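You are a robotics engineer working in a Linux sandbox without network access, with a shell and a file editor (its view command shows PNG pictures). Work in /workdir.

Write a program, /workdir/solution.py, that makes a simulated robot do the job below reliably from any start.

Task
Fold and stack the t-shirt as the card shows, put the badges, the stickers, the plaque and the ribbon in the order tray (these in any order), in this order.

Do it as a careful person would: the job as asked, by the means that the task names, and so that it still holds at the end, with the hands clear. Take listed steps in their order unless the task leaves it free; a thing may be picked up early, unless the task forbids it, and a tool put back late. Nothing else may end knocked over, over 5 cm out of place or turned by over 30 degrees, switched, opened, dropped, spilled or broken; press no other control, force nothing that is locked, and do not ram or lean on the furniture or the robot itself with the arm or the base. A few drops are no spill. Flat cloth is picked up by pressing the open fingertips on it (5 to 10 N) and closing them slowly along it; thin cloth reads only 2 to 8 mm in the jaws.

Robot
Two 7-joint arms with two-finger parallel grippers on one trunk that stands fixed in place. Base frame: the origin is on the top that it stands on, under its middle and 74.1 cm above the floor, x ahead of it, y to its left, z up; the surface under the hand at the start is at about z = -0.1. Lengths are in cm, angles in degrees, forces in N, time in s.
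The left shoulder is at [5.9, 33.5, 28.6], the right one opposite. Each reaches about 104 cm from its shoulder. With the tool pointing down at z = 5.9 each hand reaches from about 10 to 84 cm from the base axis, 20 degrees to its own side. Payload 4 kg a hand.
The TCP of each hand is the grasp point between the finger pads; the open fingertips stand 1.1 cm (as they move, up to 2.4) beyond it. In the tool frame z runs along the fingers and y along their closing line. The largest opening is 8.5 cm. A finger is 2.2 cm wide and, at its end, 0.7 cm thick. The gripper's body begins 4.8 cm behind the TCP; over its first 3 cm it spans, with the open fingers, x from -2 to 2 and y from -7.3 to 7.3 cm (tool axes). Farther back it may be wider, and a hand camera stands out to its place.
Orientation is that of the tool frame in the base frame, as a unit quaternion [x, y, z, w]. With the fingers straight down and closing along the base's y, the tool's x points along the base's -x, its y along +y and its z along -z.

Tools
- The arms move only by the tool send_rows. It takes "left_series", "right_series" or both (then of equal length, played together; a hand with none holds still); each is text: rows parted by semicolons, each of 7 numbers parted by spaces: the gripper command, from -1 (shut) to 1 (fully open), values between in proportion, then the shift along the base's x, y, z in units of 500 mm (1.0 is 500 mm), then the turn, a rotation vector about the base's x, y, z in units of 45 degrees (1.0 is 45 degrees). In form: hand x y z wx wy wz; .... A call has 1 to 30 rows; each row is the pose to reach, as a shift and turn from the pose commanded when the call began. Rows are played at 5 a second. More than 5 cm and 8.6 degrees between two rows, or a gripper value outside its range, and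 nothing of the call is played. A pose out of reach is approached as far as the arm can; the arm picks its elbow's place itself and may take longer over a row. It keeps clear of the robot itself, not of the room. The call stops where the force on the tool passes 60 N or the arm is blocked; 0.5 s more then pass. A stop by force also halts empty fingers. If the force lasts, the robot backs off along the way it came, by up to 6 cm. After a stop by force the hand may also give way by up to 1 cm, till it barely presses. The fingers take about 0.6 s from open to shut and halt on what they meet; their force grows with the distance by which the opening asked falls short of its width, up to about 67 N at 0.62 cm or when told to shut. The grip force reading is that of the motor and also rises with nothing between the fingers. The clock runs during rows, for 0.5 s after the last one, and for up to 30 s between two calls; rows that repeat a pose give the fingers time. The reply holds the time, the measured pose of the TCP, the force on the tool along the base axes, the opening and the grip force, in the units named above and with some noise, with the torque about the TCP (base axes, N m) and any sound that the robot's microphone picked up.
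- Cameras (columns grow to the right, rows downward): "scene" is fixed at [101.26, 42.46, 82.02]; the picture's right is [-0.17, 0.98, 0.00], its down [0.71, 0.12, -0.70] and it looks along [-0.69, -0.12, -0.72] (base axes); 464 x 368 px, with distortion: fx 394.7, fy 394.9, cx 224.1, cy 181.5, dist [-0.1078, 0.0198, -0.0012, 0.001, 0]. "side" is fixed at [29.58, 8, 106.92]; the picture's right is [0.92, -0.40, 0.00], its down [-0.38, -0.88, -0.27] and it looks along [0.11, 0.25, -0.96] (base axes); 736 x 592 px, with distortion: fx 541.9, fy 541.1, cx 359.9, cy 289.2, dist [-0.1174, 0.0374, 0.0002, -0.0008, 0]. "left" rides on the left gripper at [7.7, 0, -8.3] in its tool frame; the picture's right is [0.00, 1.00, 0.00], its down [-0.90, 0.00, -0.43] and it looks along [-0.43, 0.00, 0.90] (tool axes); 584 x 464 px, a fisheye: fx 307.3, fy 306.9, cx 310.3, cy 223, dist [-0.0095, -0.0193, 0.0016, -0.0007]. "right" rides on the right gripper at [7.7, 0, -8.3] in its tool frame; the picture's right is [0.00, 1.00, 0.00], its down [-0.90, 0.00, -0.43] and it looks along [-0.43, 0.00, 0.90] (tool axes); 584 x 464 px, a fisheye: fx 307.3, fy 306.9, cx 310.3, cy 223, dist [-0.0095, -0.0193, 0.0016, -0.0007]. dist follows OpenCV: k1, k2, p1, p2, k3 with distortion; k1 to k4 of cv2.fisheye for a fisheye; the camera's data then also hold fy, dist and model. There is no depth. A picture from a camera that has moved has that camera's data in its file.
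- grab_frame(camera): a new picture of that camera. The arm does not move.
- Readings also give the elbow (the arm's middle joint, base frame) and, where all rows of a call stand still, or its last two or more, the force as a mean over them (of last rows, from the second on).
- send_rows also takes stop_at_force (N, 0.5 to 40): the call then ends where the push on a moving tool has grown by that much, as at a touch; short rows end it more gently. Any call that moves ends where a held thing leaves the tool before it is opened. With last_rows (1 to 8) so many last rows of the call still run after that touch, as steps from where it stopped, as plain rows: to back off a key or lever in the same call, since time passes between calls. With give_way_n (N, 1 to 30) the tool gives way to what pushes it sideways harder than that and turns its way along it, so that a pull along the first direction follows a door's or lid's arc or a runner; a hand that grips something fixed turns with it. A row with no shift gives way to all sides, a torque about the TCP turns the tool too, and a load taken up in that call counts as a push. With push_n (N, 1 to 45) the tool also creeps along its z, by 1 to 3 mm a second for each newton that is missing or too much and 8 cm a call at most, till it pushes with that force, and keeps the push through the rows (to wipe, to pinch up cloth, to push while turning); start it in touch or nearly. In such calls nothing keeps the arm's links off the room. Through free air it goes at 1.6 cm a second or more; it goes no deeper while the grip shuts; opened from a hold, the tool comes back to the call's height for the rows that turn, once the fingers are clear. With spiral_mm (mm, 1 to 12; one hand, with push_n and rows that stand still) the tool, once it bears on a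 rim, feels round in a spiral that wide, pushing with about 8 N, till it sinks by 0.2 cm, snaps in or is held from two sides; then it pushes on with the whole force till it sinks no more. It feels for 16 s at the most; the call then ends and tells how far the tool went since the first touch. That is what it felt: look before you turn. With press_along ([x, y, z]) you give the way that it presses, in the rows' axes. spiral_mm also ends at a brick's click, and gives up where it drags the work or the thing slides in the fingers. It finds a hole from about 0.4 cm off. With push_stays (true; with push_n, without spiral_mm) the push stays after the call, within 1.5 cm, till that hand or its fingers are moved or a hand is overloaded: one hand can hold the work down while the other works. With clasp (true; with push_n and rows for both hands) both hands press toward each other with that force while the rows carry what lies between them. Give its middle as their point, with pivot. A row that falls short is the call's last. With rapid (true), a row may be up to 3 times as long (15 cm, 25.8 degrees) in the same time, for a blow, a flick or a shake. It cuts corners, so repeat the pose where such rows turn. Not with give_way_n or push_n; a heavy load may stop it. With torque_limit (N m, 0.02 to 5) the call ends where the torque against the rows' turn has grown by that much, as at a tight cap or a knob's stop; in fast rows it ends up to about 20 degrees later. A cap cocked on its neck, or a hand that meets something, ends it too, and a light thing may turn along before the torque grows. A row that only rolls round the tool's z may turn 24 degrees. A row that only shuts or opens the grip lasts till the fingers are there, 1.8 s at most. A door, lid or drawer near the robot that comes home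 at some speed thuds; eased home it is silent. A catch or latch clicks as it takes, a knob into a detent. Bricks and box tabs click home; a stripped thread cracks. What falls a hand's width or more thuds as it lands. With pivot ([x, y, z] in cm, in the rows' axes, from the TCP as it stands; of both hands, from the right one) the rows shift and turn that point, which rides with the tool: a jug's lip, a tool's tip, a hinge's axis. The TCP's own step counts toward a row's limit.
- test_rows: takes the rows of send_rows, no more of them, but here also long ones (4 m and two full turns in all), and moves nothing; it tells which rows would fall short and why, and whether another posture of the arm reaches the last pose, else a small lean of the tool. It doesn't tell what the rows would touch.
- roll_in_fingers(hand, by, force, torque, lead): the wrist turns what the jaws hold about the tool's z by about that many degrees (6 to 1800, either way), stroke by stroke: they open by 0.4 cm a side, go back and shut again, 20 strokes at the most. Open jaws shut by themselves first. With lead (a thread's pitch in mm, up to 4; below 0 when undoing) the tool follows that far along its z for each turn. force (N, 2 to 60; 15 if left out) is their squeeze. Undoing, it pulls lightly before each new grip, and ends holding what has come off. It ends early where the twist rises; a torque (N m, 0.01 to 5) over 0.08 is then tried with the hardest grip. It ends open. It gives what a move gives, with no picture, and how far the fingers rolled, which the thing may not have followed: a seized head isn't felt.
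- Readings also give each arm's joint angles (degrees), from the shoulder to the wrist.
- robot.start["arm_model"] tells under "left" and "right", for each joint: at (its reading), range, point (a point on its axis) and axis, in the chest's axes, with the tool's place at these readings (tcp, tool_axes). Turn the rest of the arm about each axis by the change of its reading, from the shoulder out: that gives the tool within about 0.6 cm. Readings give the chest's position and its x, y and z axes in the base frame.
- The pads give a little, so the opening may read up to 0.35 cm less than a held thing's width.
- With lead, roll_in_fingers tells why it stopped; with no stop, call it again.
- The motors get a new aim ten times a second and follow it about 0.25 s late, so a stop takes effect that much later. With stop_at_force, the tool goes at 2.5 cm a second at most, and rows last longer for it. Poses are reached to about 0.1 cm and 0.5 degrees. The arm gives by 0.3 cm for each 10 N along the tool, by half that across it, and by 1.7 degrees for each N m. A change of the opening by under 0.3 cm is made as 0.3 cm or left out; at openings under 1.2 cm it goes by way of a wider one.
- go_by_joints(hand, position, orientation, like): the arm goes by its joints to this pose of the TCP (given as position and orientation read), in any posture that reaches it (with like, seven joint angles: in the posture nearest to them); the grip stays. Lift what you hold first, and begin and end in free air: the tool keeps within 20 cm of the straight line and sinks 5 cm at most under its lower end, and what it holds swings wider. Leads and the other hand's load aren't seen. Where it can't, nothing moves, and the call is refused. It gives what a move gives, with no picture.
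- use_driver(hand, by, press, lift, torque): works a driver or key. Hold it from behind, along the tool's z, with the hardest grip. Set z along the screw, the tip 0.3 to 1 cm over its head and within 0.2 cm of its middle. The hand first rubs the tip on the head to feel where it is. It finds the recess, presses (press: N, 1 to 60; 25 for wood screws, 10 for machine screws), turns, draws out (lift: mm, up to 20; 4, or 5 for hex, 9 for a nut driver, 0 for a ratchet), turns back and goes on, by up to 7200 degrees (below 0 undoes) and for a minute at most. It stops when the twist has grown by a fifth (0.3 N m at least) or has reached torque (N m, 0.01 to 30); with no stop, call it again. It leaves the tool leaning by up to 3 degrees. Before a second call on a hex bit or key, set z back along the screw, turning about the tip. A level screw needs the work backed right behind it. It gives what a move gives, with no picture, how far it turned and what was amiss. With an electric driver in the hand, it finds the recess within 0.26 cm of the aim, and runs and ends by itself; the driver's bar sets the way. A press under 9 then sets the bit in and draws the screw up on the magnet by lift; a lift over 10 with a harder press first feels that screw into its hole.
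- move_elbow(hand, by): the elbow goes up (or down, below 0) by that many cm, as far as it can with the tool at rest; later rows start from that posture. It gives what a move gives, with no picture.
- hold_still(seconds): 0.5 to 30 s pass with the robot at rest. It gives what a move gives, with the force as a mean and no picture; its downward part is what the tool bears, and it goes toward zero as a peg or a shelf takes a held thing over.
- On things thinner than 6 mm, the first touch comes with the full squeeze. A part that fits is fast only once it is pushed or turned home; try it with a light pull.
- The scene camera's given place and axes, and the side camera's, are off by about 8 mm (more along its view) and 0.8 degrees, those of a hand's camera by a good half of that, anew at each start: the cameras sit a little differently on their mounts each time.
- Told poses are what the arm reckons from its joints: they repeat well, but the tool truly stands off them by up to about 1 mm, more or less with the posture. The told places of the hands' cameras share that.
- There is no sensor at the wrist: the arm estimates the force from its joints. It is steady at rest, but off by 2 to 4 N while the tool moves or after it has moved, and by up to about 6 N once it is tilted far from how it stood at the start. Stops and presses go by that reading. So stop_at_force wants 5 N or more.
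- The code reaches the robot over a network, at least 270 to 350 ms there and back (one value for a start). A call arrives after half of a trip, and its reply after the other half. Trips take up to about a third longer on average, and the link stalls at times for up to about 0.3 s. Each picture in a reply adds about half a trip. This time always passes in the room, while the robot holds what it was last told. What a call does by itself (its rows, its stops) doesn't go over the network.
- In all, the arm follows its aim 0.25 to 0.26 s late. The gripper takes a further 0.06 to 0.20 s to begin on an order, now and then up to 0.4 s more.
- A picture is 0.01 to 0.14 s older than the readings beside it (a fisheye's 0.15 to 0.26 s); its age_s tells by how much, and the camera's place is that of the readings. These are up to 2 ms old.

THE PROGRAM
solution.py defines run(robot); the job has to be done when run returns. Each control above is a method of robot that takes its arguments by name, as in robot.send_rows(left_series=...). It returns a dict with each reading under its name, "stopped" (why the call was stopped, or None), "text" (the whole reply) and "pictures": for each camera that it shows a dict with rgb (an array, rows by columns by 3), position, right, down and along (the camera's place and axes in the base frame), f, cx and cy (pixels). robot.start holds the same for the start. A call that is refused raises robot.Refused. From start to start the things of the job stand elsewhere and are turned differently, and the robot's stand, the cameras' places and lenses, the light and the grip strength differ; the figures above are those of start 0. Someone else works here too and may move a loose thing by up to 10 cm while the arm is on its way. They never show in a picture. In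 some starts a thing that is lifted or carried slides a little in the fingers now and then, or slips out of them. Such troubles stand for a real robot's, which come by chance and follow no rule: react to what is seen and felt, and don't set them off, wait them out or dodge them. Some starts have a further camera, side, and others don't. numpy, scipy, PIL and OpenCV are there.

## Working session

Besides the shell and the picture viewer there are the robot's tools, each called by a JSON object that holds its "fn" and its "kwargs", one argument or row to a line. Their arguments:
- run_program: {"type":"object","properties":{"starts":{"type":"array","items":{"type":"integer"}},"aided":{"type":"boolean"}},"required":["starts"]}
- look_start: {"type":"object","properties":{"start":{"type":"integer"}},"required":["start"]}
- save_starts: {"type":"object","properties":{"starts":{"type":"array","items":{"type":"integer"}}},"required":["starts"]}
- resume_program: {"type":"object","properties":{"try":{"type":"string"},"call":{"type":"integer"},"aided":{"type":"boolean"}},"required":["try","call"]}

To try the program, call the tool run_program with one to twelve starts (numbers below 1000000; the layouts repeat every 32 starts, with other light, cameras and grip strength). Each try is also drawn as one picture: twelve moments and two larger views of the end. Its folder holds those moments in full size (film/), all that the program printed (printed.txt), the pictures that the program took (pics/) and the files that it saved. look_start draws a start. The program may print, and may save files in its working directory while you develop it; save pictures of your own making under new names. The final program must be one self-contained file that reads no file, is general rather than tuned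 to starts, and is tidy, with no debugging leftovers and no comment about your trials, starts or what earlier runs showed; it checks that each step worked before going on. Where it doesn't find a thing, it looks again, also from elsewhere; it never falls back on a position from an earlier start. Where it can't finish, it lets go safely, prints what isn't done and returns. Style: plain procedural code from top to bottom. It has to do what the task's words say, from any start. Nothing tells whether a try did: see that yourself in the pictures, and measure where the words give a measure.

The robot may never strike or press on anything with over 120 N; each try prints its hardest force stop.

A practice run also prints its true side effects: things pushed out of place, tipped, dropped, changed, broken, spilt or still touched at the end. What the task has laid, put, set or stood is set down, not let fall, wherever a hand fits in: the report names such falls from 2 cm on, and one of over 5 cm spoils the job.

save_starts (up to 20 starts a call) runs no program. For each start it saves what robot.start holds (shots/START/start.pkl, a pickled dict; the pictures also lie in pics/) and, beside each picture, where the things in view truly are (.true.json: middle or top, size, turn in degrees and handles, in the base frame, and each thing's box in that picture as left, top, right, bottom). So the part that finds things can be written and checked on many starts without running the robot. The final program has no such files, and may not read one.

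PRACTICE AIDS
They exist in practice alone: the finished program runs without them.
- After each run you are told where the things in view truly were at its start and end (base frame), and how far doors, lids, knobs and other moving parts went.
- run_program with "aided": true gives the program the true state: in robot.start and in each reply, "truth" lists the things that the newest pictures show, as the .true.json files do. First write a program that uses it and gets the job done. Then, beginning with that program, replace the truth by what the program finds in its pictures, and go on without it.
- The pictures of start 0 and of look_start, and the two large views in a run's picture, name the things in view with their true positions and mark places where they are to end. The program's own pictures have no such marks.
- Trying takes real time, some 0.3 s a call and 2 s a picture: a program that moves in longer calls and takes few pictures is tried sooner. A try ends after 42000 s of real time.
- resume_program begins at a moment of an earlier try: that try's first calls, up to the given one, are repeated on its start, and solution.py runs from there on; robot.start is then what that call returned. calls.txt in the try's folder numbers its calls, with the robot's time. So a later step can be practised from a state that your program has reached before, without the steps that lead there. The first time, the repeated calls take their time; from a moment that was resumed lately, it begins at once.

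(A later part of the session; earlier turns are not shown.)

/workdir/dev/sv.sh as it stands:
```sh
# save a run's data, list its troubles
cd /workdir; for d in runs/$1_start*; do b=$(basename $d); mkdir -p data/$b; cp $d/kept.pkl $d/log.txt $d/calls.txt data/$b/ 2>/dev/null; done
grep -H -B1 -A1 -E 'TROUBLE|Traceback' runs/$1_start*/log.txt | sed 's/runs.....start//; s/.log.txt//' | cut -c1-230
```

```bash
cd /workdir/dev && cat p4.py
```

```text
# ---------------------------------------------------------------- strokes with the cloth

# How cloth is pinched: the opening, how far the hand tips outward as it shuts, how deep it presses, and the opening that lets go.
THIN, SLEEVE, THICK = (3.4, 0, 0.13, 2), (4.0, 0, 0.13, 2), (7.5, 18, 0.25, 3.5)
PULL_IN, PULL_MORE, SMOOTH_HALF, SMOOTH_UP, SMOOTH_LEAN = 3.5, 2.3, 5.3, 0.9, 4
HEM_SHORT, GRIP_DEEP, GRIP_HALF, STACK_LEAN, STACK_DRAG, STACK_END, SWEEP, OVER = 4.9, 4.3, 6.6, 50, 3.0, 1.6, 0.3, 0.0


def pinch_stations(spot, inward, pinch):
    """The inner finger is set on the spot and stays there, while the outer one scoops the cloth up against it.
    On many layers the hand tips outward as it shuts, so that the outer finger stays on the table."""
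    outer, closing = spot - (pinch[0] - 1.5) * inward, heading(inward)
    return [station(on_table(spot - 2 * inward, HOVER + 1), closing, twist=25, tilt=25)] + [
        station(tip, closing, -inward * pinch[1] * share, twist=12, tilt=8 if pinch is THICK else 15, level=True)
        for tip, share in ((outer, 0.37), (spot, 1))]


def laying_tracks(spots, inwards, drawn_in, ends, way, descent, lean, pinch=THIN):
    """Both hands pinch the cloth at spots, lift it (moving by drawn_in) till it hangs free, carry it over and lay it
    down along way, so that they finish at ends. The descent lists how far before and above the ends they pass."""
    spots, ends = on_table(np.array(spots)), np.array(ends)
    turn = wrap(heading(ends[1] - ends[0]) - heading(spots[1] - spots[0]))
    descent = [ends.mean(0) - way * back + UP * height for back, height in descent + [(-1, HOVER + 1)]]
    lifted = (spots.mean(0) + drawn_in) * [1, 1, 0] + descent[0] * UP
    over = (lifted + descent[0]) / 2 + 1.5 * UP
    over[0] = max(over[0], 30 * min(np.linalg.norm(descent[0] - lifted) / 40, 1))
    path = [(spots.mean(0) + (lifted - spots.mean(0)) * [0.3, 0.3, 0.45], 0, 0, 0), (lifted, 0.15, 1, 0), (over, 0.6, 1, 0)]
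    path += [(middle, 1, 1, share) for middle, share in zip(descent, (0, 0, 0.5, 1, 1, 1, 0.7))]
    tracks = []
    for spot, end, inward in zip(spots, ends, inwards):
        tracks.append(pinch_stations(spot, inward, pinch))
        first, last = spot - spots.mean(0), end - ends.mean(0)
        for middle, turned, spread, share in path:
            span = np.linalg.norm(first) + spread * (np.linalg.norm(last) - np.linalg.norm(first))
            tip = middle + span * toward(heading(first) + turned * turn)
            tracks[-1].append(station(tip, heading(inward) + turned * turn, way * lean * share, 50 - 25 * share, 50 - 20 * share))
    return tracks


def folding_track(spot, end, rise, last_height, inward=None, pinch=THIN):
    """A hand pinches the cloth at spot and takes it over to end in an arc."""
    way = (end - spot) * [1, 1, 0]
    inward = unit(way) if inward is None else inward
    arc = [spot + way * along + UP * (last_height + np.linalg.norm(way) * rise * up)
           for along, up in ((0.12, 0.55), (0.4, 1), (0.72, 0.8), (0.95, 0.25), (1, 0))]
    arc += [arc[-1] + 3 * unit(way) + 1.5 * UP, on_table(end + 3 * unit(way), HOVER + 1)]
    return pinch_stations(spot, inward, pinch) + [station(tip, heading(inward), twist=22, tilt=25) for tip in arc]


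def shake_out_tracks(tips, hem, forwards):
    """The sleeves stick out of the heap on both sides. The shirt hangs a little askew from them."""
    across = unit((tips[1] - tips[0]) * [1, 1, 0])
    ends = hem + np.array([(22.7, 16.4), (28.4, -19.2)]) @ [forwards, right_of(forwards)]
    descent = [(29.5, 34), (29, 27.5), (14, 13), (1, 2), (0, 0.8), (-3, 2.3)]
    return laying_tracks([tips[0] + 4.2 * across, tips[1] - 3.9 * across], [across, -across], 0 * UP, ends,
                         right_of(unit(ends[1] - ends[0])), descent, 0, SLEEVE)


def hem_lift_tracks(corners, inward, hem, forwards, length):
    """The first corner is to become the right one."""
    across = unit(corners[1] - corners[0])
    inward = unit(inward - across * (inward @ across))
    spots = [corners[0] + 2 * inward + 1.5 * across, corners[1] + 2 * inward - 1.5 * across]
    ends = [hem + 1.7 * forwards + right_of(forwards) * sign * (np.linalg.norm(spots[1] - spots[0]) - 1) for sign in (0.5, -0.5)]
    descent = [(length - 0.5, length + 2.5), (length - 1, length - 4), (0.45 * length, 0.42 * length), (1, 2), (0, 0.8), (-3, 2.3)]
    return laying_tracks(spots, [inward] * 2, 18 * inward, ends, -forwards, descent, 15)


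def side_fold_tracks(sleeve, corner, hem, forwards, width, above_corner):
    outward = right_of(forwards) * np.sign((corner - hem) @ right_of(forwards))
    spots = [sleeve - 2.8 * outward, corner - 2 * outward + above_corner * forwards]
    return [folding_track(spot, spot - 2 * outward * ((spot - hem) @ outward - crease), 0.36, 0.7)
            for spot, crease in zip(spots, (width / 2 - 0.2, width / 2 - 0.5))]


def hem_fold_tracks(corners, collar, forwards):
    """The first corner is the right one."""
    side = right_of(forwards)
    spots = [corner + 2.2 * forwards - 2 * sign * side for corner, sign in zip(corners, (1, -1))]
    return [folding_track(spot, collar - HEM_SHORT * forwards + side * sign * ((spots[0] - spots[1]) @ side), 0.42, 1.3)
            for spot, sign in zip(spots, (0.5, -0.5))]


def stacking_tracks(fold, forwards, to_shoulders, pile, short=0):
    """Takes the packet by both shoulders and lays it on the pile the other way up, with its fold so much short of the pile's."""
    hang, drag = to_shoulders - GRIP_DEEP, 0.5 if short else STACK_DRAG
    spots = [fold + hang * forwards + GRIP_HALF * sign * right_of(forwards) for sign in (1, -1)]
    middle = pile["fold"] + UP * pile["height"] + (hang + OVER + short) * pile["forwards"]
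    ends = [middle - GRIP_HALF * sign * right_of(pile["forwards"]) for sign in (1, -1)]
    descent = [(hang + drag, hang + 4.5), (hang + drag - 0.5, hang - 2), (0.38 * hang, 0.58 * hang), (1, STACK_END + 1.2), (0, STACK_END), (-6.5, STACK_END + SWEEP)]
    return laying_tracks(spots, [-forwards] * 2, -0.7 * hang * forwards, ends, pile["forwards"], descent, STACK_LEAN, THICK)


def easiest(choices, finely=True):
    """Plans the first of several choices (a dict of tracks), and further ones only while the stroke is hard."""
    best = {"effort": np.inf}
    for rank, (choice, tracks) in enumerate(choices.items()):
        drawback = 4 * np.sqrt(rank)
        if drawback + 3 < best["effort"]:
            stroke = plan(tracks, finely=finely)
            best = min(best, dict(stroke, choice=choice, effort=stroke["cost"] + drawback), key=lambda s: s["effort"])
    return best


def seated(pose, opening, by=0 * UP):
    """A step of a way at which the lower fingertip is at the pose's height. Fingers draw back as they open."""
    lowest = abs(pose[2, 0]) + abs(pose[2, 1]) * (opening / 2 + 0.5) - 0.024 * max(opening - 1.3, 0) ** 2
    return shifted(pose, by + UP * lowest), opening


def holding(hand):
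    return now["reply"][hand + "_width"] > 0.06


def layers_left_behind(robot, outward):
    """Whether both hands, having raised an edge of the shirt and drawn it inward, see some of it still lying there."""
    middle = np.mean([now["pose"][hand][:3, 3] for hand in HANDS], 0)
    grid = grid_about(on_table(middle, 1), outward, 14, 0.2)
    beyond = ((grid - middle) @ outward > 3.3) & (distance_from(things["shirt"], grid) < 1)
    return all(shares([dict(snap(robot, hand), clear=1)], grid, [GREEN])[0][0][beyond].sum() > 60 for hand in HANDS)


def carry_cloth(robot, stroke, pinch, pace):
    """Runs a stroke. Returns False, with the cloth put back where it lay, if the hands have not got hold of all its layers."""
    opening, _, press, loose = pinch
    move(robot, {hand: [(now["pose"][hand], THIN[0])] for hand in stroke["poses"]})
    get_ready(robot, stroke)
    down, first, raised, last, cleared, end = stroke["marks"][[1, 2, 3, -3, -2, -1]]
    scoop, lift, give_up, carry, release = {}, {}, {}, {}, {}
    for hand, poses in stroke["poses"].items():
        outward = unit(poses[down, :3, 3] - poses[first, :3, 3])
        sideways = poses[first, :3, 1] * np.sign(poses[first, :3, 1] @ outward) * [1, 1, 0]
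        closing = [(opening, 5), (opening, 1.3), (opening, -0.05)] + [(width, -press) for width in np.linspace(opening, 1.3, round(0.85 * opening))]
        untipped = pose_from(poses[down, :3, :3], poses[first, :3, 3])
        scoop[hand] = [(pose, opening) for pose in poses[1:down // 2 + 1]]
        for width, height in closing + [(0, 0.05 - press), (0, -0.05), (0, 0), (0, 1.2)]:
            pose = part_way(poses[first], untipped, np.interp(width, [1.3, opening], [0, 1]))
            scoop[hand].append(seated(pose, width, UP * height + sideways * width / 2))
        lift[hand] = [seated(pose, 0) for pose in poses[first + 1:raised + 1]]
        give_up[hand] = [seated(poses[first], width, outward * along + UP * up) for width, along, up in ((0, 0, 1.2), (loose, 0.1, 1.2), (loose, 1, 1.3), (loose, 3, 2.7))]
        give_up[hand] += [(poses[0], loose)]
        carry[hand] = [seated(pose, 0) for pose in poses[raised + 1:last + 1]]
        away = unit((poses[cleared] - poses[last])[:3, 3] * [1, 1, 0])
        release[hand] = [seated(poses[last], loose, away * along + UP * up) for along, up in ((0.1, 0), (0.5, 0), (1, 0.1))]
        release[hand] += [seated(pose, loose) for pose in poses[last + 1:]]
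    move(robot, scoop)
    if all(map(holding, scoop)):
        move(robot, lift, pace)
        if all(map(holding, scoop)) and not (pinch is THICK and len(scoop) == 2 and layers_left_behind(robot, outward)):
            move_past(robot, carry, pace)
            move(robot, release, [1.5] * (3 + cleared - last) + [4.5] * (end - cleared))
            return True
        move(robot, {hand: way[::-1] for hand, way in lift.items()}, pace)
    move(robot, give_up, [pace, 4, 4, 1.5, 4.5])
    return False


# ---------------------------------------------------------------- the shirt

LEAST_PRINT = 200


def print_on(views, outline, height):
    """The points within an outline of cloth that show the print."""
    grid = grid_about(on_table(outline.mean(0), height), toward(0), 30, 0.2)
    (green,), seen = shares(views, grid, [GREEN])
    return grid[seen & (distance_from(outline, grid) < -1.5) & (green < 0.3)]


def sun_on_pile(views, height):
    """The middle of the sun, the most solid part of the print, on the pile's top shirt."""
    printed = print_on(views, things["pile"], height)
    if len(printed) < LEAST_PRINT:
        raise Trouble("no print is to be seen on the pile")
    around = cKDTree(printed).query_ball_point(printed, 3.0)
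    return on_table(printed[max(around, key=len)].mean(0))

def measure_pile(robot):
    """The print lies toward the fold, away from the collar."""
    views = look_at(robot, "pile", 25)
    sun, printed = sun_on_pile(views, 3.7), print_on(views, things["pile"], 3.7)
    middle, along, _, _ = box_of(things["pile"])
    forwards = max((along, -along, right_of(along), -right_of(along)), key=lambda way: way @ (middle - printed.mean(0)))
    length, width = np.ptp(things["pile"] @ forwards), np.ptp(things["pile"] @ right_of(forwards))
    pile = {"fold": middle - forwards * length / 2, "forwards": forwards, "length": length, "width": width, "height": 3.7,
            "sun": sun, "outline": things["pile"]}
    descents = {short: [track[-7:] for track in stacking_tracks(middle, forwards, length - 1, pile, short)] for short in (0, 3, 5, 7, 9)}
    pile["short"] = easiest(descents)["choice"]
    return pile


def best_place(edge, pinched, strokes_at):
    """Finds the middle of the hem and the direction of the collar for which the shirt lies on bare table and the strokes
    are easy. Its right edge and the spots that will be pinched there are given along and across from the hem's middle."""
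    cells = grid_about(on_table(35 * toward(0)), toward(0), 80, 1)
    leeway = leeway_on_table(cells)
    middles = cells[(leeway > 12) & (cells[..., 0] > 10)]
    levels = np.linspace(0, edge[-1][0], 25)
    cloth = np.array([(level, share * np.interp(level, *edge.T)) for level in levels for share in np.linspace(-1, 1, 5 if level else 15)])
    options = []
    for forwards in toward(heading(room["back"]) + np.arange(0, 360, 10)):
        hems = middles - levels.mean() * forwards

        def lack(points, wanted):
            covered = hems[:, None] + points @ [forwards, right_of(forwards)] - cells[0, 0]
            return np.maximum(wanted - ndimage.map_coordinates(leeway, [covered[..., 0], -covered[..., 1]], order=1, cval=-9), 0)

        crowded = 0.3 * lack(cloth, 4).max(1) ** 3
        guess = crowded + 0.12 * (lack(np.r_[pinched, np.multiply(pinched, [1, -1])], 10) ** 2).sum(1)
        guess += np.linalg.norm(middles - 38 * toward(0), axis=1) / 10
        for _ in range(3):
            k = np.argmin(guess)
            options.append((guess[k], crowded[k], hems[k], forwards))
            guess[np.linalg.norm(hems - hems[k], axis=1) < 3] = np.inf
    best = (80, None, None)
    for _, crowded, hem, forwards in sorted(options, key=lambda option: option[0])[:60]:
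        strokes = list(strokes_at(hem, forwards))
        costs = np.zeros(len(strokes))
        for finely, k in itertools.product((False, True), range(len(strokes))):
            if crowded + costs.sum() < best[0] - 1:
                costs[k] = easiest(strokes[k], finely)["effort"]
        if crowded + costs.sum() < best[0] - 1:
            best = (crowded + costs.sum(), hem, forwards)
    if best[1] is None:
        raise Trouble("there is no room to lay out the shirt")
    return best[1:]


def hem_corners_at(hem, forwards, width):
    return hem + np.outer([0.5, -0.5], right_of(forwards) * width)


def strip_at(hem, forwards, start, end, width):
    return np.array([corner + forwards * along for corner in hem_corners_at(hem, forwards, width) for along in np.linspace(start, end, 9)])


def free_pulls(outline, forwards, distances):
    """Those of the distances by which cloth can be pulled along its length and still lie on bare table."""
    return [0] + [by for by in distances if leeway_on_table(outline + by * forwards).min() > 1.5]


def side_fold_choices(sleeve, corner, hem, forwards, width):
    return {above: side_fold_tracks(sleeve, corner, hem, forwards, width, above) for above in (1.6, 4, 7)}


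def hem_fold_choices(corners, collar, forwards):
    hem = np.mean(corners, 0)
    strip = strip_at(hem, forwards, 0, (collar - hem) @ forwards, np.linalg.norm(corners[0] - corners[1]))
    return {by: hem_fold_tracks(corners + by * forwards, collar + by * forwards, forwards) for by in free_pulls(strip, forwards, (5, -5, 10, -10))}


def stacking_choices(fold, forwards, to_shoulders, pile):
    packet = strip_at(fold, forwards, 0, to_shoulders, pile["width"])
    return {by: stacking_tracks(fold + by * forwards, forwards, to_shoulders, pile, pile["short"]) for by in free_pulls(packet, forwards, (-8, -16))}


def folding_place(pile, lying=None):
    length, width = 2 * pile["length"], pile["width"]

    def strokes_at(hem, forwards):
        corners = hem_corners_at(hem, forwards, 1.7 * width)
        yield {0: hem_lift_tracks(*(lying or (corners, forwards)), hem, forwards, length)}
        for corner in corners:
            yield side_fold_choices(hem + 1.45 * (corner - hem) + 0.7 * length * forwards, corner, hem, forwards, width)
        yield stacking_choices(hem + forwards * length / 2, forwards, length / 2 - 1, pile)
        yield hem_fold_choices(hem_corners_at(hem, forwards, width), hem + length * forwards, forwards)

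    edge = np.array([(0, 0.87), (0.58, 0.87), (0.66, 1.18), (0.85, 1.05), (1, 0.3)]) * [length, width]
    return best_place(edge, [(1, 0.82 * width), (0.7 * length, 1.1 * width)], strokes_at)


def shaking_place(tips, hem, forwards, pile):
    length, width = 2 * pile["length"], pile["width"]

    def strokes_at(at, way):
        yield {0: hem_lift_tracks(hem_corners_at(at, way, 1.7 * width), way, hem, forwards, length)}
        yield {0: shake_out_tracks(tips, at, way)}

    return best_place(np.array([(0, 0.87), (0.5, 0.87), (0.66, 1.1)]) * [length, width], [(1, 0.82 * width)], strokes_at)


def sleeve_tips(heap):
    apart = np.linalg.norm(heap[:, None] - heap, axis=-1)
    return sorted(heap[list(np.unravel_index(apart.argmax(), apart.shape))], key=lambda tip: tip @ right_of(room["back"]))


def extreme(outline, way):
    """Where an outline reaches farthest in a direction."""
    reach = outline @ unit(way)
    return on_table(outline[reach > reach.max() - 0.25].mean(0))


def edge_point(through, way):
    """Where a line through a point leaves the shirt."""
    offsets = things["shirt"] - through
    aside = np.abs(offsets @ right_of(way))
    return on_table(through + way * (offsets[aside < aside.min() + 0.5] @ way).max())


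def hem_corners(forwards):
    return np.array([extreme(things["shirt"], sign * right_of(forwards) - forwards) for sign in (1, -1)])


def body_axis(outline, forwards, start, end):
    """A point on the middle line between the side edges, level with the outline's near end, and that line's direction."""
    along, across = outline @ forwards, outline @ right_of(forwards)
    levels = along.min() + np.linspace(start, end, 12)
    middles = [(band.min() + band.max()) / 2 for band in (across[np.abs(along - level) < 0.5] for level in levels)]
    line = np.polyfit(levels, middles, 1)
    point = on_table(along.min() * forwards + np.polyval(line, along.min()) * right_of(forwards))
    return point, unit(forwards + line[0] * right_of(forwards))


def work_cloth(robot, plan_stroke, pinch, pace):
    """Plans a stroke for the shirt as it lies and runs it. Where a hand gets no hold, looks and tries again."""
    for _ in range(3):
        if carry_cloth(robot, plan_stroke(), pinch, pace):
            return
        look_at(robot, "shirt", 36)
    raise Trouble("the fingers get no hold of the shirt")


def pull(robot, shift):
    """Pulls the folded shirt over the table by the middle of its leading edge."""
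    way = unit(shift)

    def plan_stroke():
        spot = edge_point(box_of(things["shirt"])[0], way) - 2.2 * way
        return plan([folding_track(spot, spot + shift, 0, 0.9, -way)])

    work_cloth(robot, plan_stroke, THIN, 2)
    things["shirt"] = things["shirt"] + shift


def hem_is_spread(forwards, pile):
    right, left = hem_corners(forwards)
    return 1.4 < (right - left) @ right_of(forwards) / pile["width"] < 1.9


def shake_out(robot, hem, forwards, pile):
    """Lifts the heap by its sleeves, so that it falls open, and lays it down with the hem spread out."""
    for _ in range(3):
        work_cloth(robot, lambda: plan(shake_out_tracks(sleeve_tips(things["shirt"]), hem, forwards)), SLEEVE, 4)
        things["shirt"] = strip_at(hem, forwards, 0, 1.5 * pile["length"], 2.4 * pile["width"])
        look_at(robot, "shirt", 38)
        if hem_is_spread(forwards, pile):
            return
    raise Trouble("the shirt does not fall open")


def lay_out(robot, pile):
    """Shakes the heap out and then lays the shirt flat by its hem, face down. Returns the direction of its collar."""
    length, width = 2 * pile["length"], pile["width"]
    hem, forwards = folding_place(pile)
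    at, way = shaking_place(sleeve_tips(things["shirt"]), hem, forwards, pile)
    shake_out(robot, at, way, pile)
    if plan(hem_lift_tracks(hem_corners(way), way, hem, forwards, length))["cost"] > 12:
        hem, forwards = folding_place(pile, (hem_corners(way), way))
    for lying in (way, forwards, forwards):
        work_cloth(robot, lambda: plan(hem_lift_tracks(hem_corners(lying), lying, hem, forwards, length)), THIN, 3.8)
        things["shirt"] = strip_at(hem, forwards, 0, length, 2.3 * width)
        face_down = len(print_on(look_at(robot, "shirt", 42), strip_at(hem, forwards, 5, length - 5, width), 0.4)) < LEAST_PRINT
        if face_down and hem_is_spread(forwards, pile) and np.ptp(things["shirt"] @ forwards) > 0.95 * length:
            return forwards
    raise Trouble("the shirt does not lie flat and face down")

def fold_sides(robot, forwards, pile):
    """Folds both sides in, with their sleeves. Returns the direction of the strip that is left."""
    hem, forwards = body_axis(things["shirt"], forwards, 4, 20)
    collar = np.array([extreme(things["shirt"], forwards + slope * right_of(forwards)) for slope in (0.2, -0.2)])
    if 7 < np.linalg.norm(collar[0] - collar[1]) < 13:
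        forwards = unit(collar.mean(0) - hem)
    for k, outward in enumerate((right_of(forwards), -right_of(forwards))):
        def plan_stroke():
            upper = things["shirt"][(things["shirt"] - hem) @ forwards > pile["length"]]
            return easiest(side_fold_choices(extreme(upper, outward), hem_corners(forwards)[k], hem, forwards, pile["width"]))

        work_cloth(robot, plan_stroke, THIN, 3)
        look_at(robot, "shirt", 38)
        if ((things["shirt"] - hem) @ outward).max() > pile["width"] / 2 + 4:
            raise Trouble("a side of the shirt has not stayed folded in")
    return body_axis(things["shirt"], forwards, 3, 2 * pile["length"] - 6)[1]

def fold_hem(robot, forwards, pile):
    def choices():
        hem = edge_point(body_axis(things["shirt"], forwards, 5, 2 * pile["length"] - 6)[0], -forwards)
        corners = []
        for outward in (right_of(forwards), -right_of(forwards)):
            side = edge_point(hem + 3.5 * forwards, outward)
            corners.append(side - forwards * np.clip((side - edge_point(side - 2.5 * outward, -forwards)) @ forwards, 2, 3.8))
        return hem_fold_choices(np.array(corners), hem + forwards * ((things["shirt"] - hem) @ forwards).max(), forwards)

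    by = easiest(choices())["choice"]
    if by:
        pull(robot, by * forwards)
        look_at(robot, "shirt", 38)
    work_cloth(robot, lambda: plan(choices()[0]), THIN, 3)
    things["shirt"] = strip_at(box_of(things["shirt"])[0], forwards, 0, pile["length"], pile["width"])
    look_at(robot, "shirt", 25, FOUR_SIDES, 0.9)
    if abs(np.ptp(things["shirt"] @ forwards) - pile["length"]) > 5:
        raise Trouble("the hem has not stayed at the collar")


def stack(robot, forwards, pile):
    def choices():
        fold, along = body_axis(things["shirt"], forwards, 3, 17)
        to_shoulders = min((edge_point(point, along) - fold) @ along for point in hem_corners_at(fold, along, 2 * GRIP_HALF + 2))
        return stacking_choices(fold, along, max(to_shoulders, np.ptp(things["shirt"] @ along) - 3), pile)

    by = easiest(choices())["choice"]
    if by:
        pull(robot, by * forwards)
        look_at(robot, "shirt", 25, FOUR_SIDES, 0.9)
    work_cloth(robot, lambda: plan(choices()[0]), THICK, 3)


def look_at_stack(robot, pile):
    """Returns how far the top shirt lies off the pile."""
    return sun_on_pile(look_at(robot, "pile", 27, FOUR_SIDES, pile["height"] + 1.1), pile["height"] + 3) - pile["sun"]


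def square_up(robot, pile):
    """Draws the stacked shirt back by its fold while its collar overhangs the pile."""
    forwards = pile["forwards"]
    grip = pile["fold"] + UP * (pile["height"] + 1) + PULL_IN * forwards
    for _ in range(2):
        off = look_at_stack(robot, pile)
        if off @ forwards < 1.3:
            return
        carry_cloth(robot, plan([folding_track(grip + off, grip - PULL_MORE * forwards, 0.1, 1, forwards, THICK)]), THICK, 2)


def press_on_stack(robot, pile, spots, height, openings):
    """Presses the fingertips on the stacked shirt. The finger nearer the fold stays on the spot while the other moves."""
    forwards = pile["forwards"]
    spots = pile["fold"] + np.array(spots) @ [forwards, right_of(forwards)]
    tips = [on_table(spots[0], HOVER + 1)] + [spot + UP * (pile["height"] + up) for spot in spots for up in (6.3, height, 6.3)]
    stroke = plan([[station(tip, heading(forwards), -SMOOTH_LEAN * forwards, 10, 25, True) for tip in tips + [tips[-1] + 4 * UP]]], finely=False)
    get_ready(robot, stroke)
    (hand, poses), = stroke["poses"].items()
    way = [(poses[0], openings[0])] * 3
    for above, down, after in poses[stroke["marks"][1:-1]].reshape(-1, 3, 4, 4):
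        steps = [(above, openings[0]), (shifted(down, 2 * UP), openings[0])] + [(down, opening) for opening in openings] + [(after, openings[-1])]
        way += [seated(pose, opening, forwards * opening / 2) for pose, opening in steps]
    move(robot, {hand: way + [(poses[-1], FULLY_OPEN)]}, 3)


def smooth_shoulders(robot, pile):
    press_on_stack(robot, pile, [(pile["length"] - 8.5, aside) for aside in (SMOOTH_HALF, -SMOOTH_HALF)], SMOOTH_UP, np.linspace(1.3, FULLY_OPEN, 7))

def pat_down(robot, pile):
    press_on_stack(robot, pile, [(along, aside) for aside in (-5.5, 0, 5.5) for along in (7.7, 3.3)], 0.4, [FULLY_OPEN] * 2)

def neaten(robot, pile):
    """Returns whether the stacked shirt ends face up and within the pile's edges."""
    square_up(robot, pile)
    smooth_shoulders(robot, pile)
    pat_down(robot, pile)
    return np.linalg.norm(look_at_stack(robot, pile)) < 3 and distance_from(pile["outline"], things["pile"]).max() < 2.5
```

```bash
cd /workdir/dev && bash sv.sh 026; cat e20.py dbg.py p6.py
```

```text
36-[1124s t=385.6] pinched l: [  9.7 -22.4   1.2] Fz0.5 w0.21 g41.6 r: [ 22.4 -26.9   1.3] Fz-0.4 w0.0 g31.4 
36:[1144s t=387.8] TROUBLE an arm fell short of its aim l: [  8.9 -24.6   2.2] Fz0.7 w1.99 g0.1 r: [ 21.3 -29.7   2.8] Fz-0.9 w1.99 g0.1 
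36-[ 96.   46.1   3.1  92.1  18.8  32.8 112.2] [-12.1  30.9 -17.6 140.1   6.3  28.8 155. ] ["(row 5: the arm would meet the robot's body; short by 0.9 cm and 0.0 degrees)"]
--
57-pile [ -4.1 -52.8  -0.5] 0 [9.2 0. ]
57:[525s t=59.2] TROUBLE there is no room to lay out the shirt l: [32.   5.4 16. ] Fz0.5 w8.51 g0.1 r: [  6.9 -52.4  24.4] Fz0.6 w8.51 g0.0 
57-[  48.9   17.9    2.8  110.    -1.    51.9 -135.8] [-109.   -14.2  -13.3  125.4   -5.6   68.1  -68.2] []
# (forced short, release opening, grip depth, smoothing height)
VAR = {5: (0, 3.2, 4.3, .9), 15: (0, 4.5, 4.3, .9), 12: (0, 3.2, 4.3, .9), 4: (0, 4.5, 4.3, .5), 27: (0, 3.2, 3.8, .5), 2: (6, 3.2, 3.8, .9), 19: (6, 4.5, 3.8, 1.3), 24: (8, 3.2, 3.8, .9), 6: (0, 2.6, 3.8, 1.3),
       11: (0, 3.2, 4.1, .9), 18: (0, 3.2, 4.1, .9), 25: (0, 3.2, 4.1, .9)}[NUM % 32]
THICK = THICK[:3] + (VAR[1],); GRIP_DEEP = VAR[2]; SMOOTH_UP = VAR[3]
print('VAR', VAR)
@hook
def _measure_pile(r, *a): r['short'] = max(r['short'], VAR[0])
@hook
def _smooth_shoulders(r, c, L, robot, pile): look_at_stack(robot, pile)
def fill_tray(robot): pass
import re, os, sys, time, builtins, pickle, traceback
NUM = int(re.findall(r'start(\d+)', os.getcwd())[-1]) if 'start' in os.getcwd() else 0
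LOG = open('log.txt', 'w'); T0 = time.time(); KEPT = []
np.set_printoptions(precision=1, suppress=True, linewidth=170)
def print(*a, **k):
    if str(a[0]).startswith(('Stopped', 'Trying')): show('TROUBLE ' + str(a[1])); builtins.print(' < '.join(f.name for f in traceback.extract_tb(a[1].__traceback__)[::-1]), file=LOG)
    builtins.print(*a, file=LOG, flush=True)
def show(tag=''):
    r = now['reply']
    print(f"[{time.time()-T0:.0f}s t={r['time']}] {tag}", *[f"{h[0]}: {measured_pose(h)[:3, 3]} Fz{r[h+'_ft_force'][2]} w{r[h+'_width']} g{r[h+'_gripper_force']}" for h in HANDS], (r.get('stopped') or '')[:70])
    if tag.startswith('TROUBLE'): print(*[now['joints'][h] for h in HANDS], re.findall(r'\(row.*?\)', r['text'])[:2])
def hook(after):
    name = after.__name__[1:]; f = globals()[name]
    def wrapped(*a, **k):
        r = f(*a, **k)
        try: after(r, sys._getframe(1).f_code.co_name, sys._getframe(1).f_locals, *a, **k)
        except Exception: print('HOOK', traceback.format_exc()[-300:])
        return r
    globals()[name] = wrapped
def state(): return dict(things=dict(things), room=dict(room), mounts=dict(mounts), time=now['reply']['time'], pose=dict(now['pose']), looks=dict(looks), opening=dict(now['opening']))
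def keep(tag, views, at, way, **more):
    out = things.get({'end': 'pile', 'tray': 'tray'}.get(tag, 'shirt'))
    m = at + 22 * way; m[2] = room['table'] + {'end': 4.5, 'tray': 2.5}.get(tag, .5); g = grid_about(m, way, 28, .14)
    im = np.zeros(g.shape, 'uint8')
    for v in views[::-1]:
        px = pixels_of(v, g).astype('f'); ok = cv2.remap(v['clear'], px, None, 0) > 0
        im[ok] = cv2.remap(v['rgb'], px, None, 1)[ok]
    im = im[::-1, :, ::-1].copy()
    for p in out[::4]: cv2.circle(im, (int(((p - m) @ right_of(way) + 28) / .14), int((28 - (p - m) @ way) / .14)), 0, (255, 255, 255), -1)
    cv2.imwrite(f'k{len(KEPT):02d}_{tag}.png', im)
    KEPT.append(dict(tag=tag, views=[{k: x for k, x in v.items() if k not in ('hsv', 'grey')} for v in views], at=at, way=way, **state(), **more))
    pickle.dump(KEPT, open('kept.pkl', 'wb'))
    show(f'{tag} {np.array(box_of(out)[2:])}')
    for t in views[-1]['truth']:
        if t['name'] == 'green t-shirt': print('    truth', {k: v for k, v in t.items() if k not in ('name', 'box')})
def snap(robot, hand):
    r = robot.grab_frame(camera=hand); LAST[hand] = r['pictures'][hand]['rgb']
    return dict(view_of(r['pictures'][hand], hand), rgb=r['pictures'][hand]['rgb'], truth=r.get('truth', []))
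LAST = {}
@hook
def _look_at(views, caller, L, robot, name, *a):
    if name == 'shirt':
        way = L.get('forwards', room['back']); tag = {'shake_out': 'lay1', 'lay_out': 'lay2', 'fold_sides': 'side', 'fold_hem': 'hem' if len(a) > 1 else 'pull', 'stack': 'pull'}.get(caller, 'again')
        keep(tag, views, L['hem'] if 'hem' in L else box_of(things['shirt'])[0] - 22 * way, way, pile=L.get('pile'))
    if caller == 'look_at_stack': f = L['pile']['forwards']; keep('end', views, L['pile']['fold'] - 11 * f, f, pile=L['pile'])
    if name == 'tray' and all(map(in_tray, ITEMS)): keep('tray', views, box_of(things['tray'])[0] - 22 * room['back'], room['back'])
@hook
def _move(r, caller, L, robot, ways, *a, **k):
    if caller == 'carry_cloth' and 'scoop' in L:
        if ways is L['scoop']:
            s = L['stroke']; print('stroke cost %.1f' % s['cost'], s.get('choice', ''), *[np.degrees(np.arccos(-s['poses'][h][s['marks'], 2, 2])).round() for h in s['poses']]); show('pinched')
        if ways is L['carry']: show('carried')
        if ways is L['give_up']: show('TROUBLE gave up')
    if caller == 'grip_gently': h = L['hand']; print('   grip %.2f' % L['opening'], now['reply'][h + '_width'], now['reply'][h + '_gripper_force'])
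    if caller in ('lower', 'feel_table') and k: show(caller)
@hook
def _layers_left_behind(r, caller, L, *a):
    for h in HANDS: cv2.imwrite(f'{h[0]}_lift{len(KEPT)}.png', LAST[h][..., ::-1])
    show(f'lifted, left behind: {r}')
@hook
def _best_place(r, *a): print('place', r[0], ((heading(r[1]) - heading(room['back'])) % 360).round(), '%.0fs' % (time.time() - T0))
@hook
def _measure_pile(r, *a): print('pile', r['fold'], r['short'], (r['sun'] - r['fold']) @ np.array([r['forwards'], right_of(r['forwards'])]).T)
@hook
def _look_at_stack(r, c, L, robot, p): print('   off', r @ np.array([p['forwards'], right_of(p['forwards'])]).T)
@hook
def _item_stroke(s, caller, L, name, placed): print(name, *s['poses'], 'cost %.1f' % s['cost'], box_of(things[name])[0], np.array(box_of(things[name])[2:] + (s['size'], s['opening'])))
_go = go
def go(robot, hand, joints, splits=2):
    t, q = now['reply']['time'], now['joints'][hand]
    _go(robot, hand, joints, splits)
    e = np.abs(now['joints'][hand] - joints).max()
    if e > 6 or splits < 2: print('     go', hand, splits, 'by %.0f in %.1f s, off %.1f' % (np.abs(joints - q).max(), now['reply']['time'] - t, e))
run2 = run
def run(robot):
    try: run2(robot)
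    except Trouble as e: print('Stopped', e)
    except Exception: print(traceback.format_exc())


# ---------------------------------------------------------------- the job

def run(robot):
    read_arms(robot.start)
    take_in(robot.start, {})
    to_do = ["folding the t-shirt", "stacking it neatly", "filling the order tray"]
    try:
        survey(robot)
        feel_table(robot)
        keep_off(ITEMS + ("tray", "pile"))
        pile = measure_pile(robot)
        forwards = lay_out(robot, pile)
        forwards = fold_sides(robot, forwards, pile)
        fold_hem(robot, forwards, pile)
        to_do.remove("folding the t-shirt")
        stack(robot, forwards, pile)
        if neaten(robot, pile):
            to_do.remove("stacking it neatly")
        keep_off(())
        fill_tray(robot)
        to_do.remove("filling the order tray")
    except (Trouble, robot.Refused) as trouble:
        print("Stopped:", trouble)
        with contextlib.suppress(Trouble, robot.Refused):
            free_hands(robot)
    print("Not done: " + ", ".join(to_do) if to_do else "The t-shirt is on its pile and the four things are in the order tray.")
```

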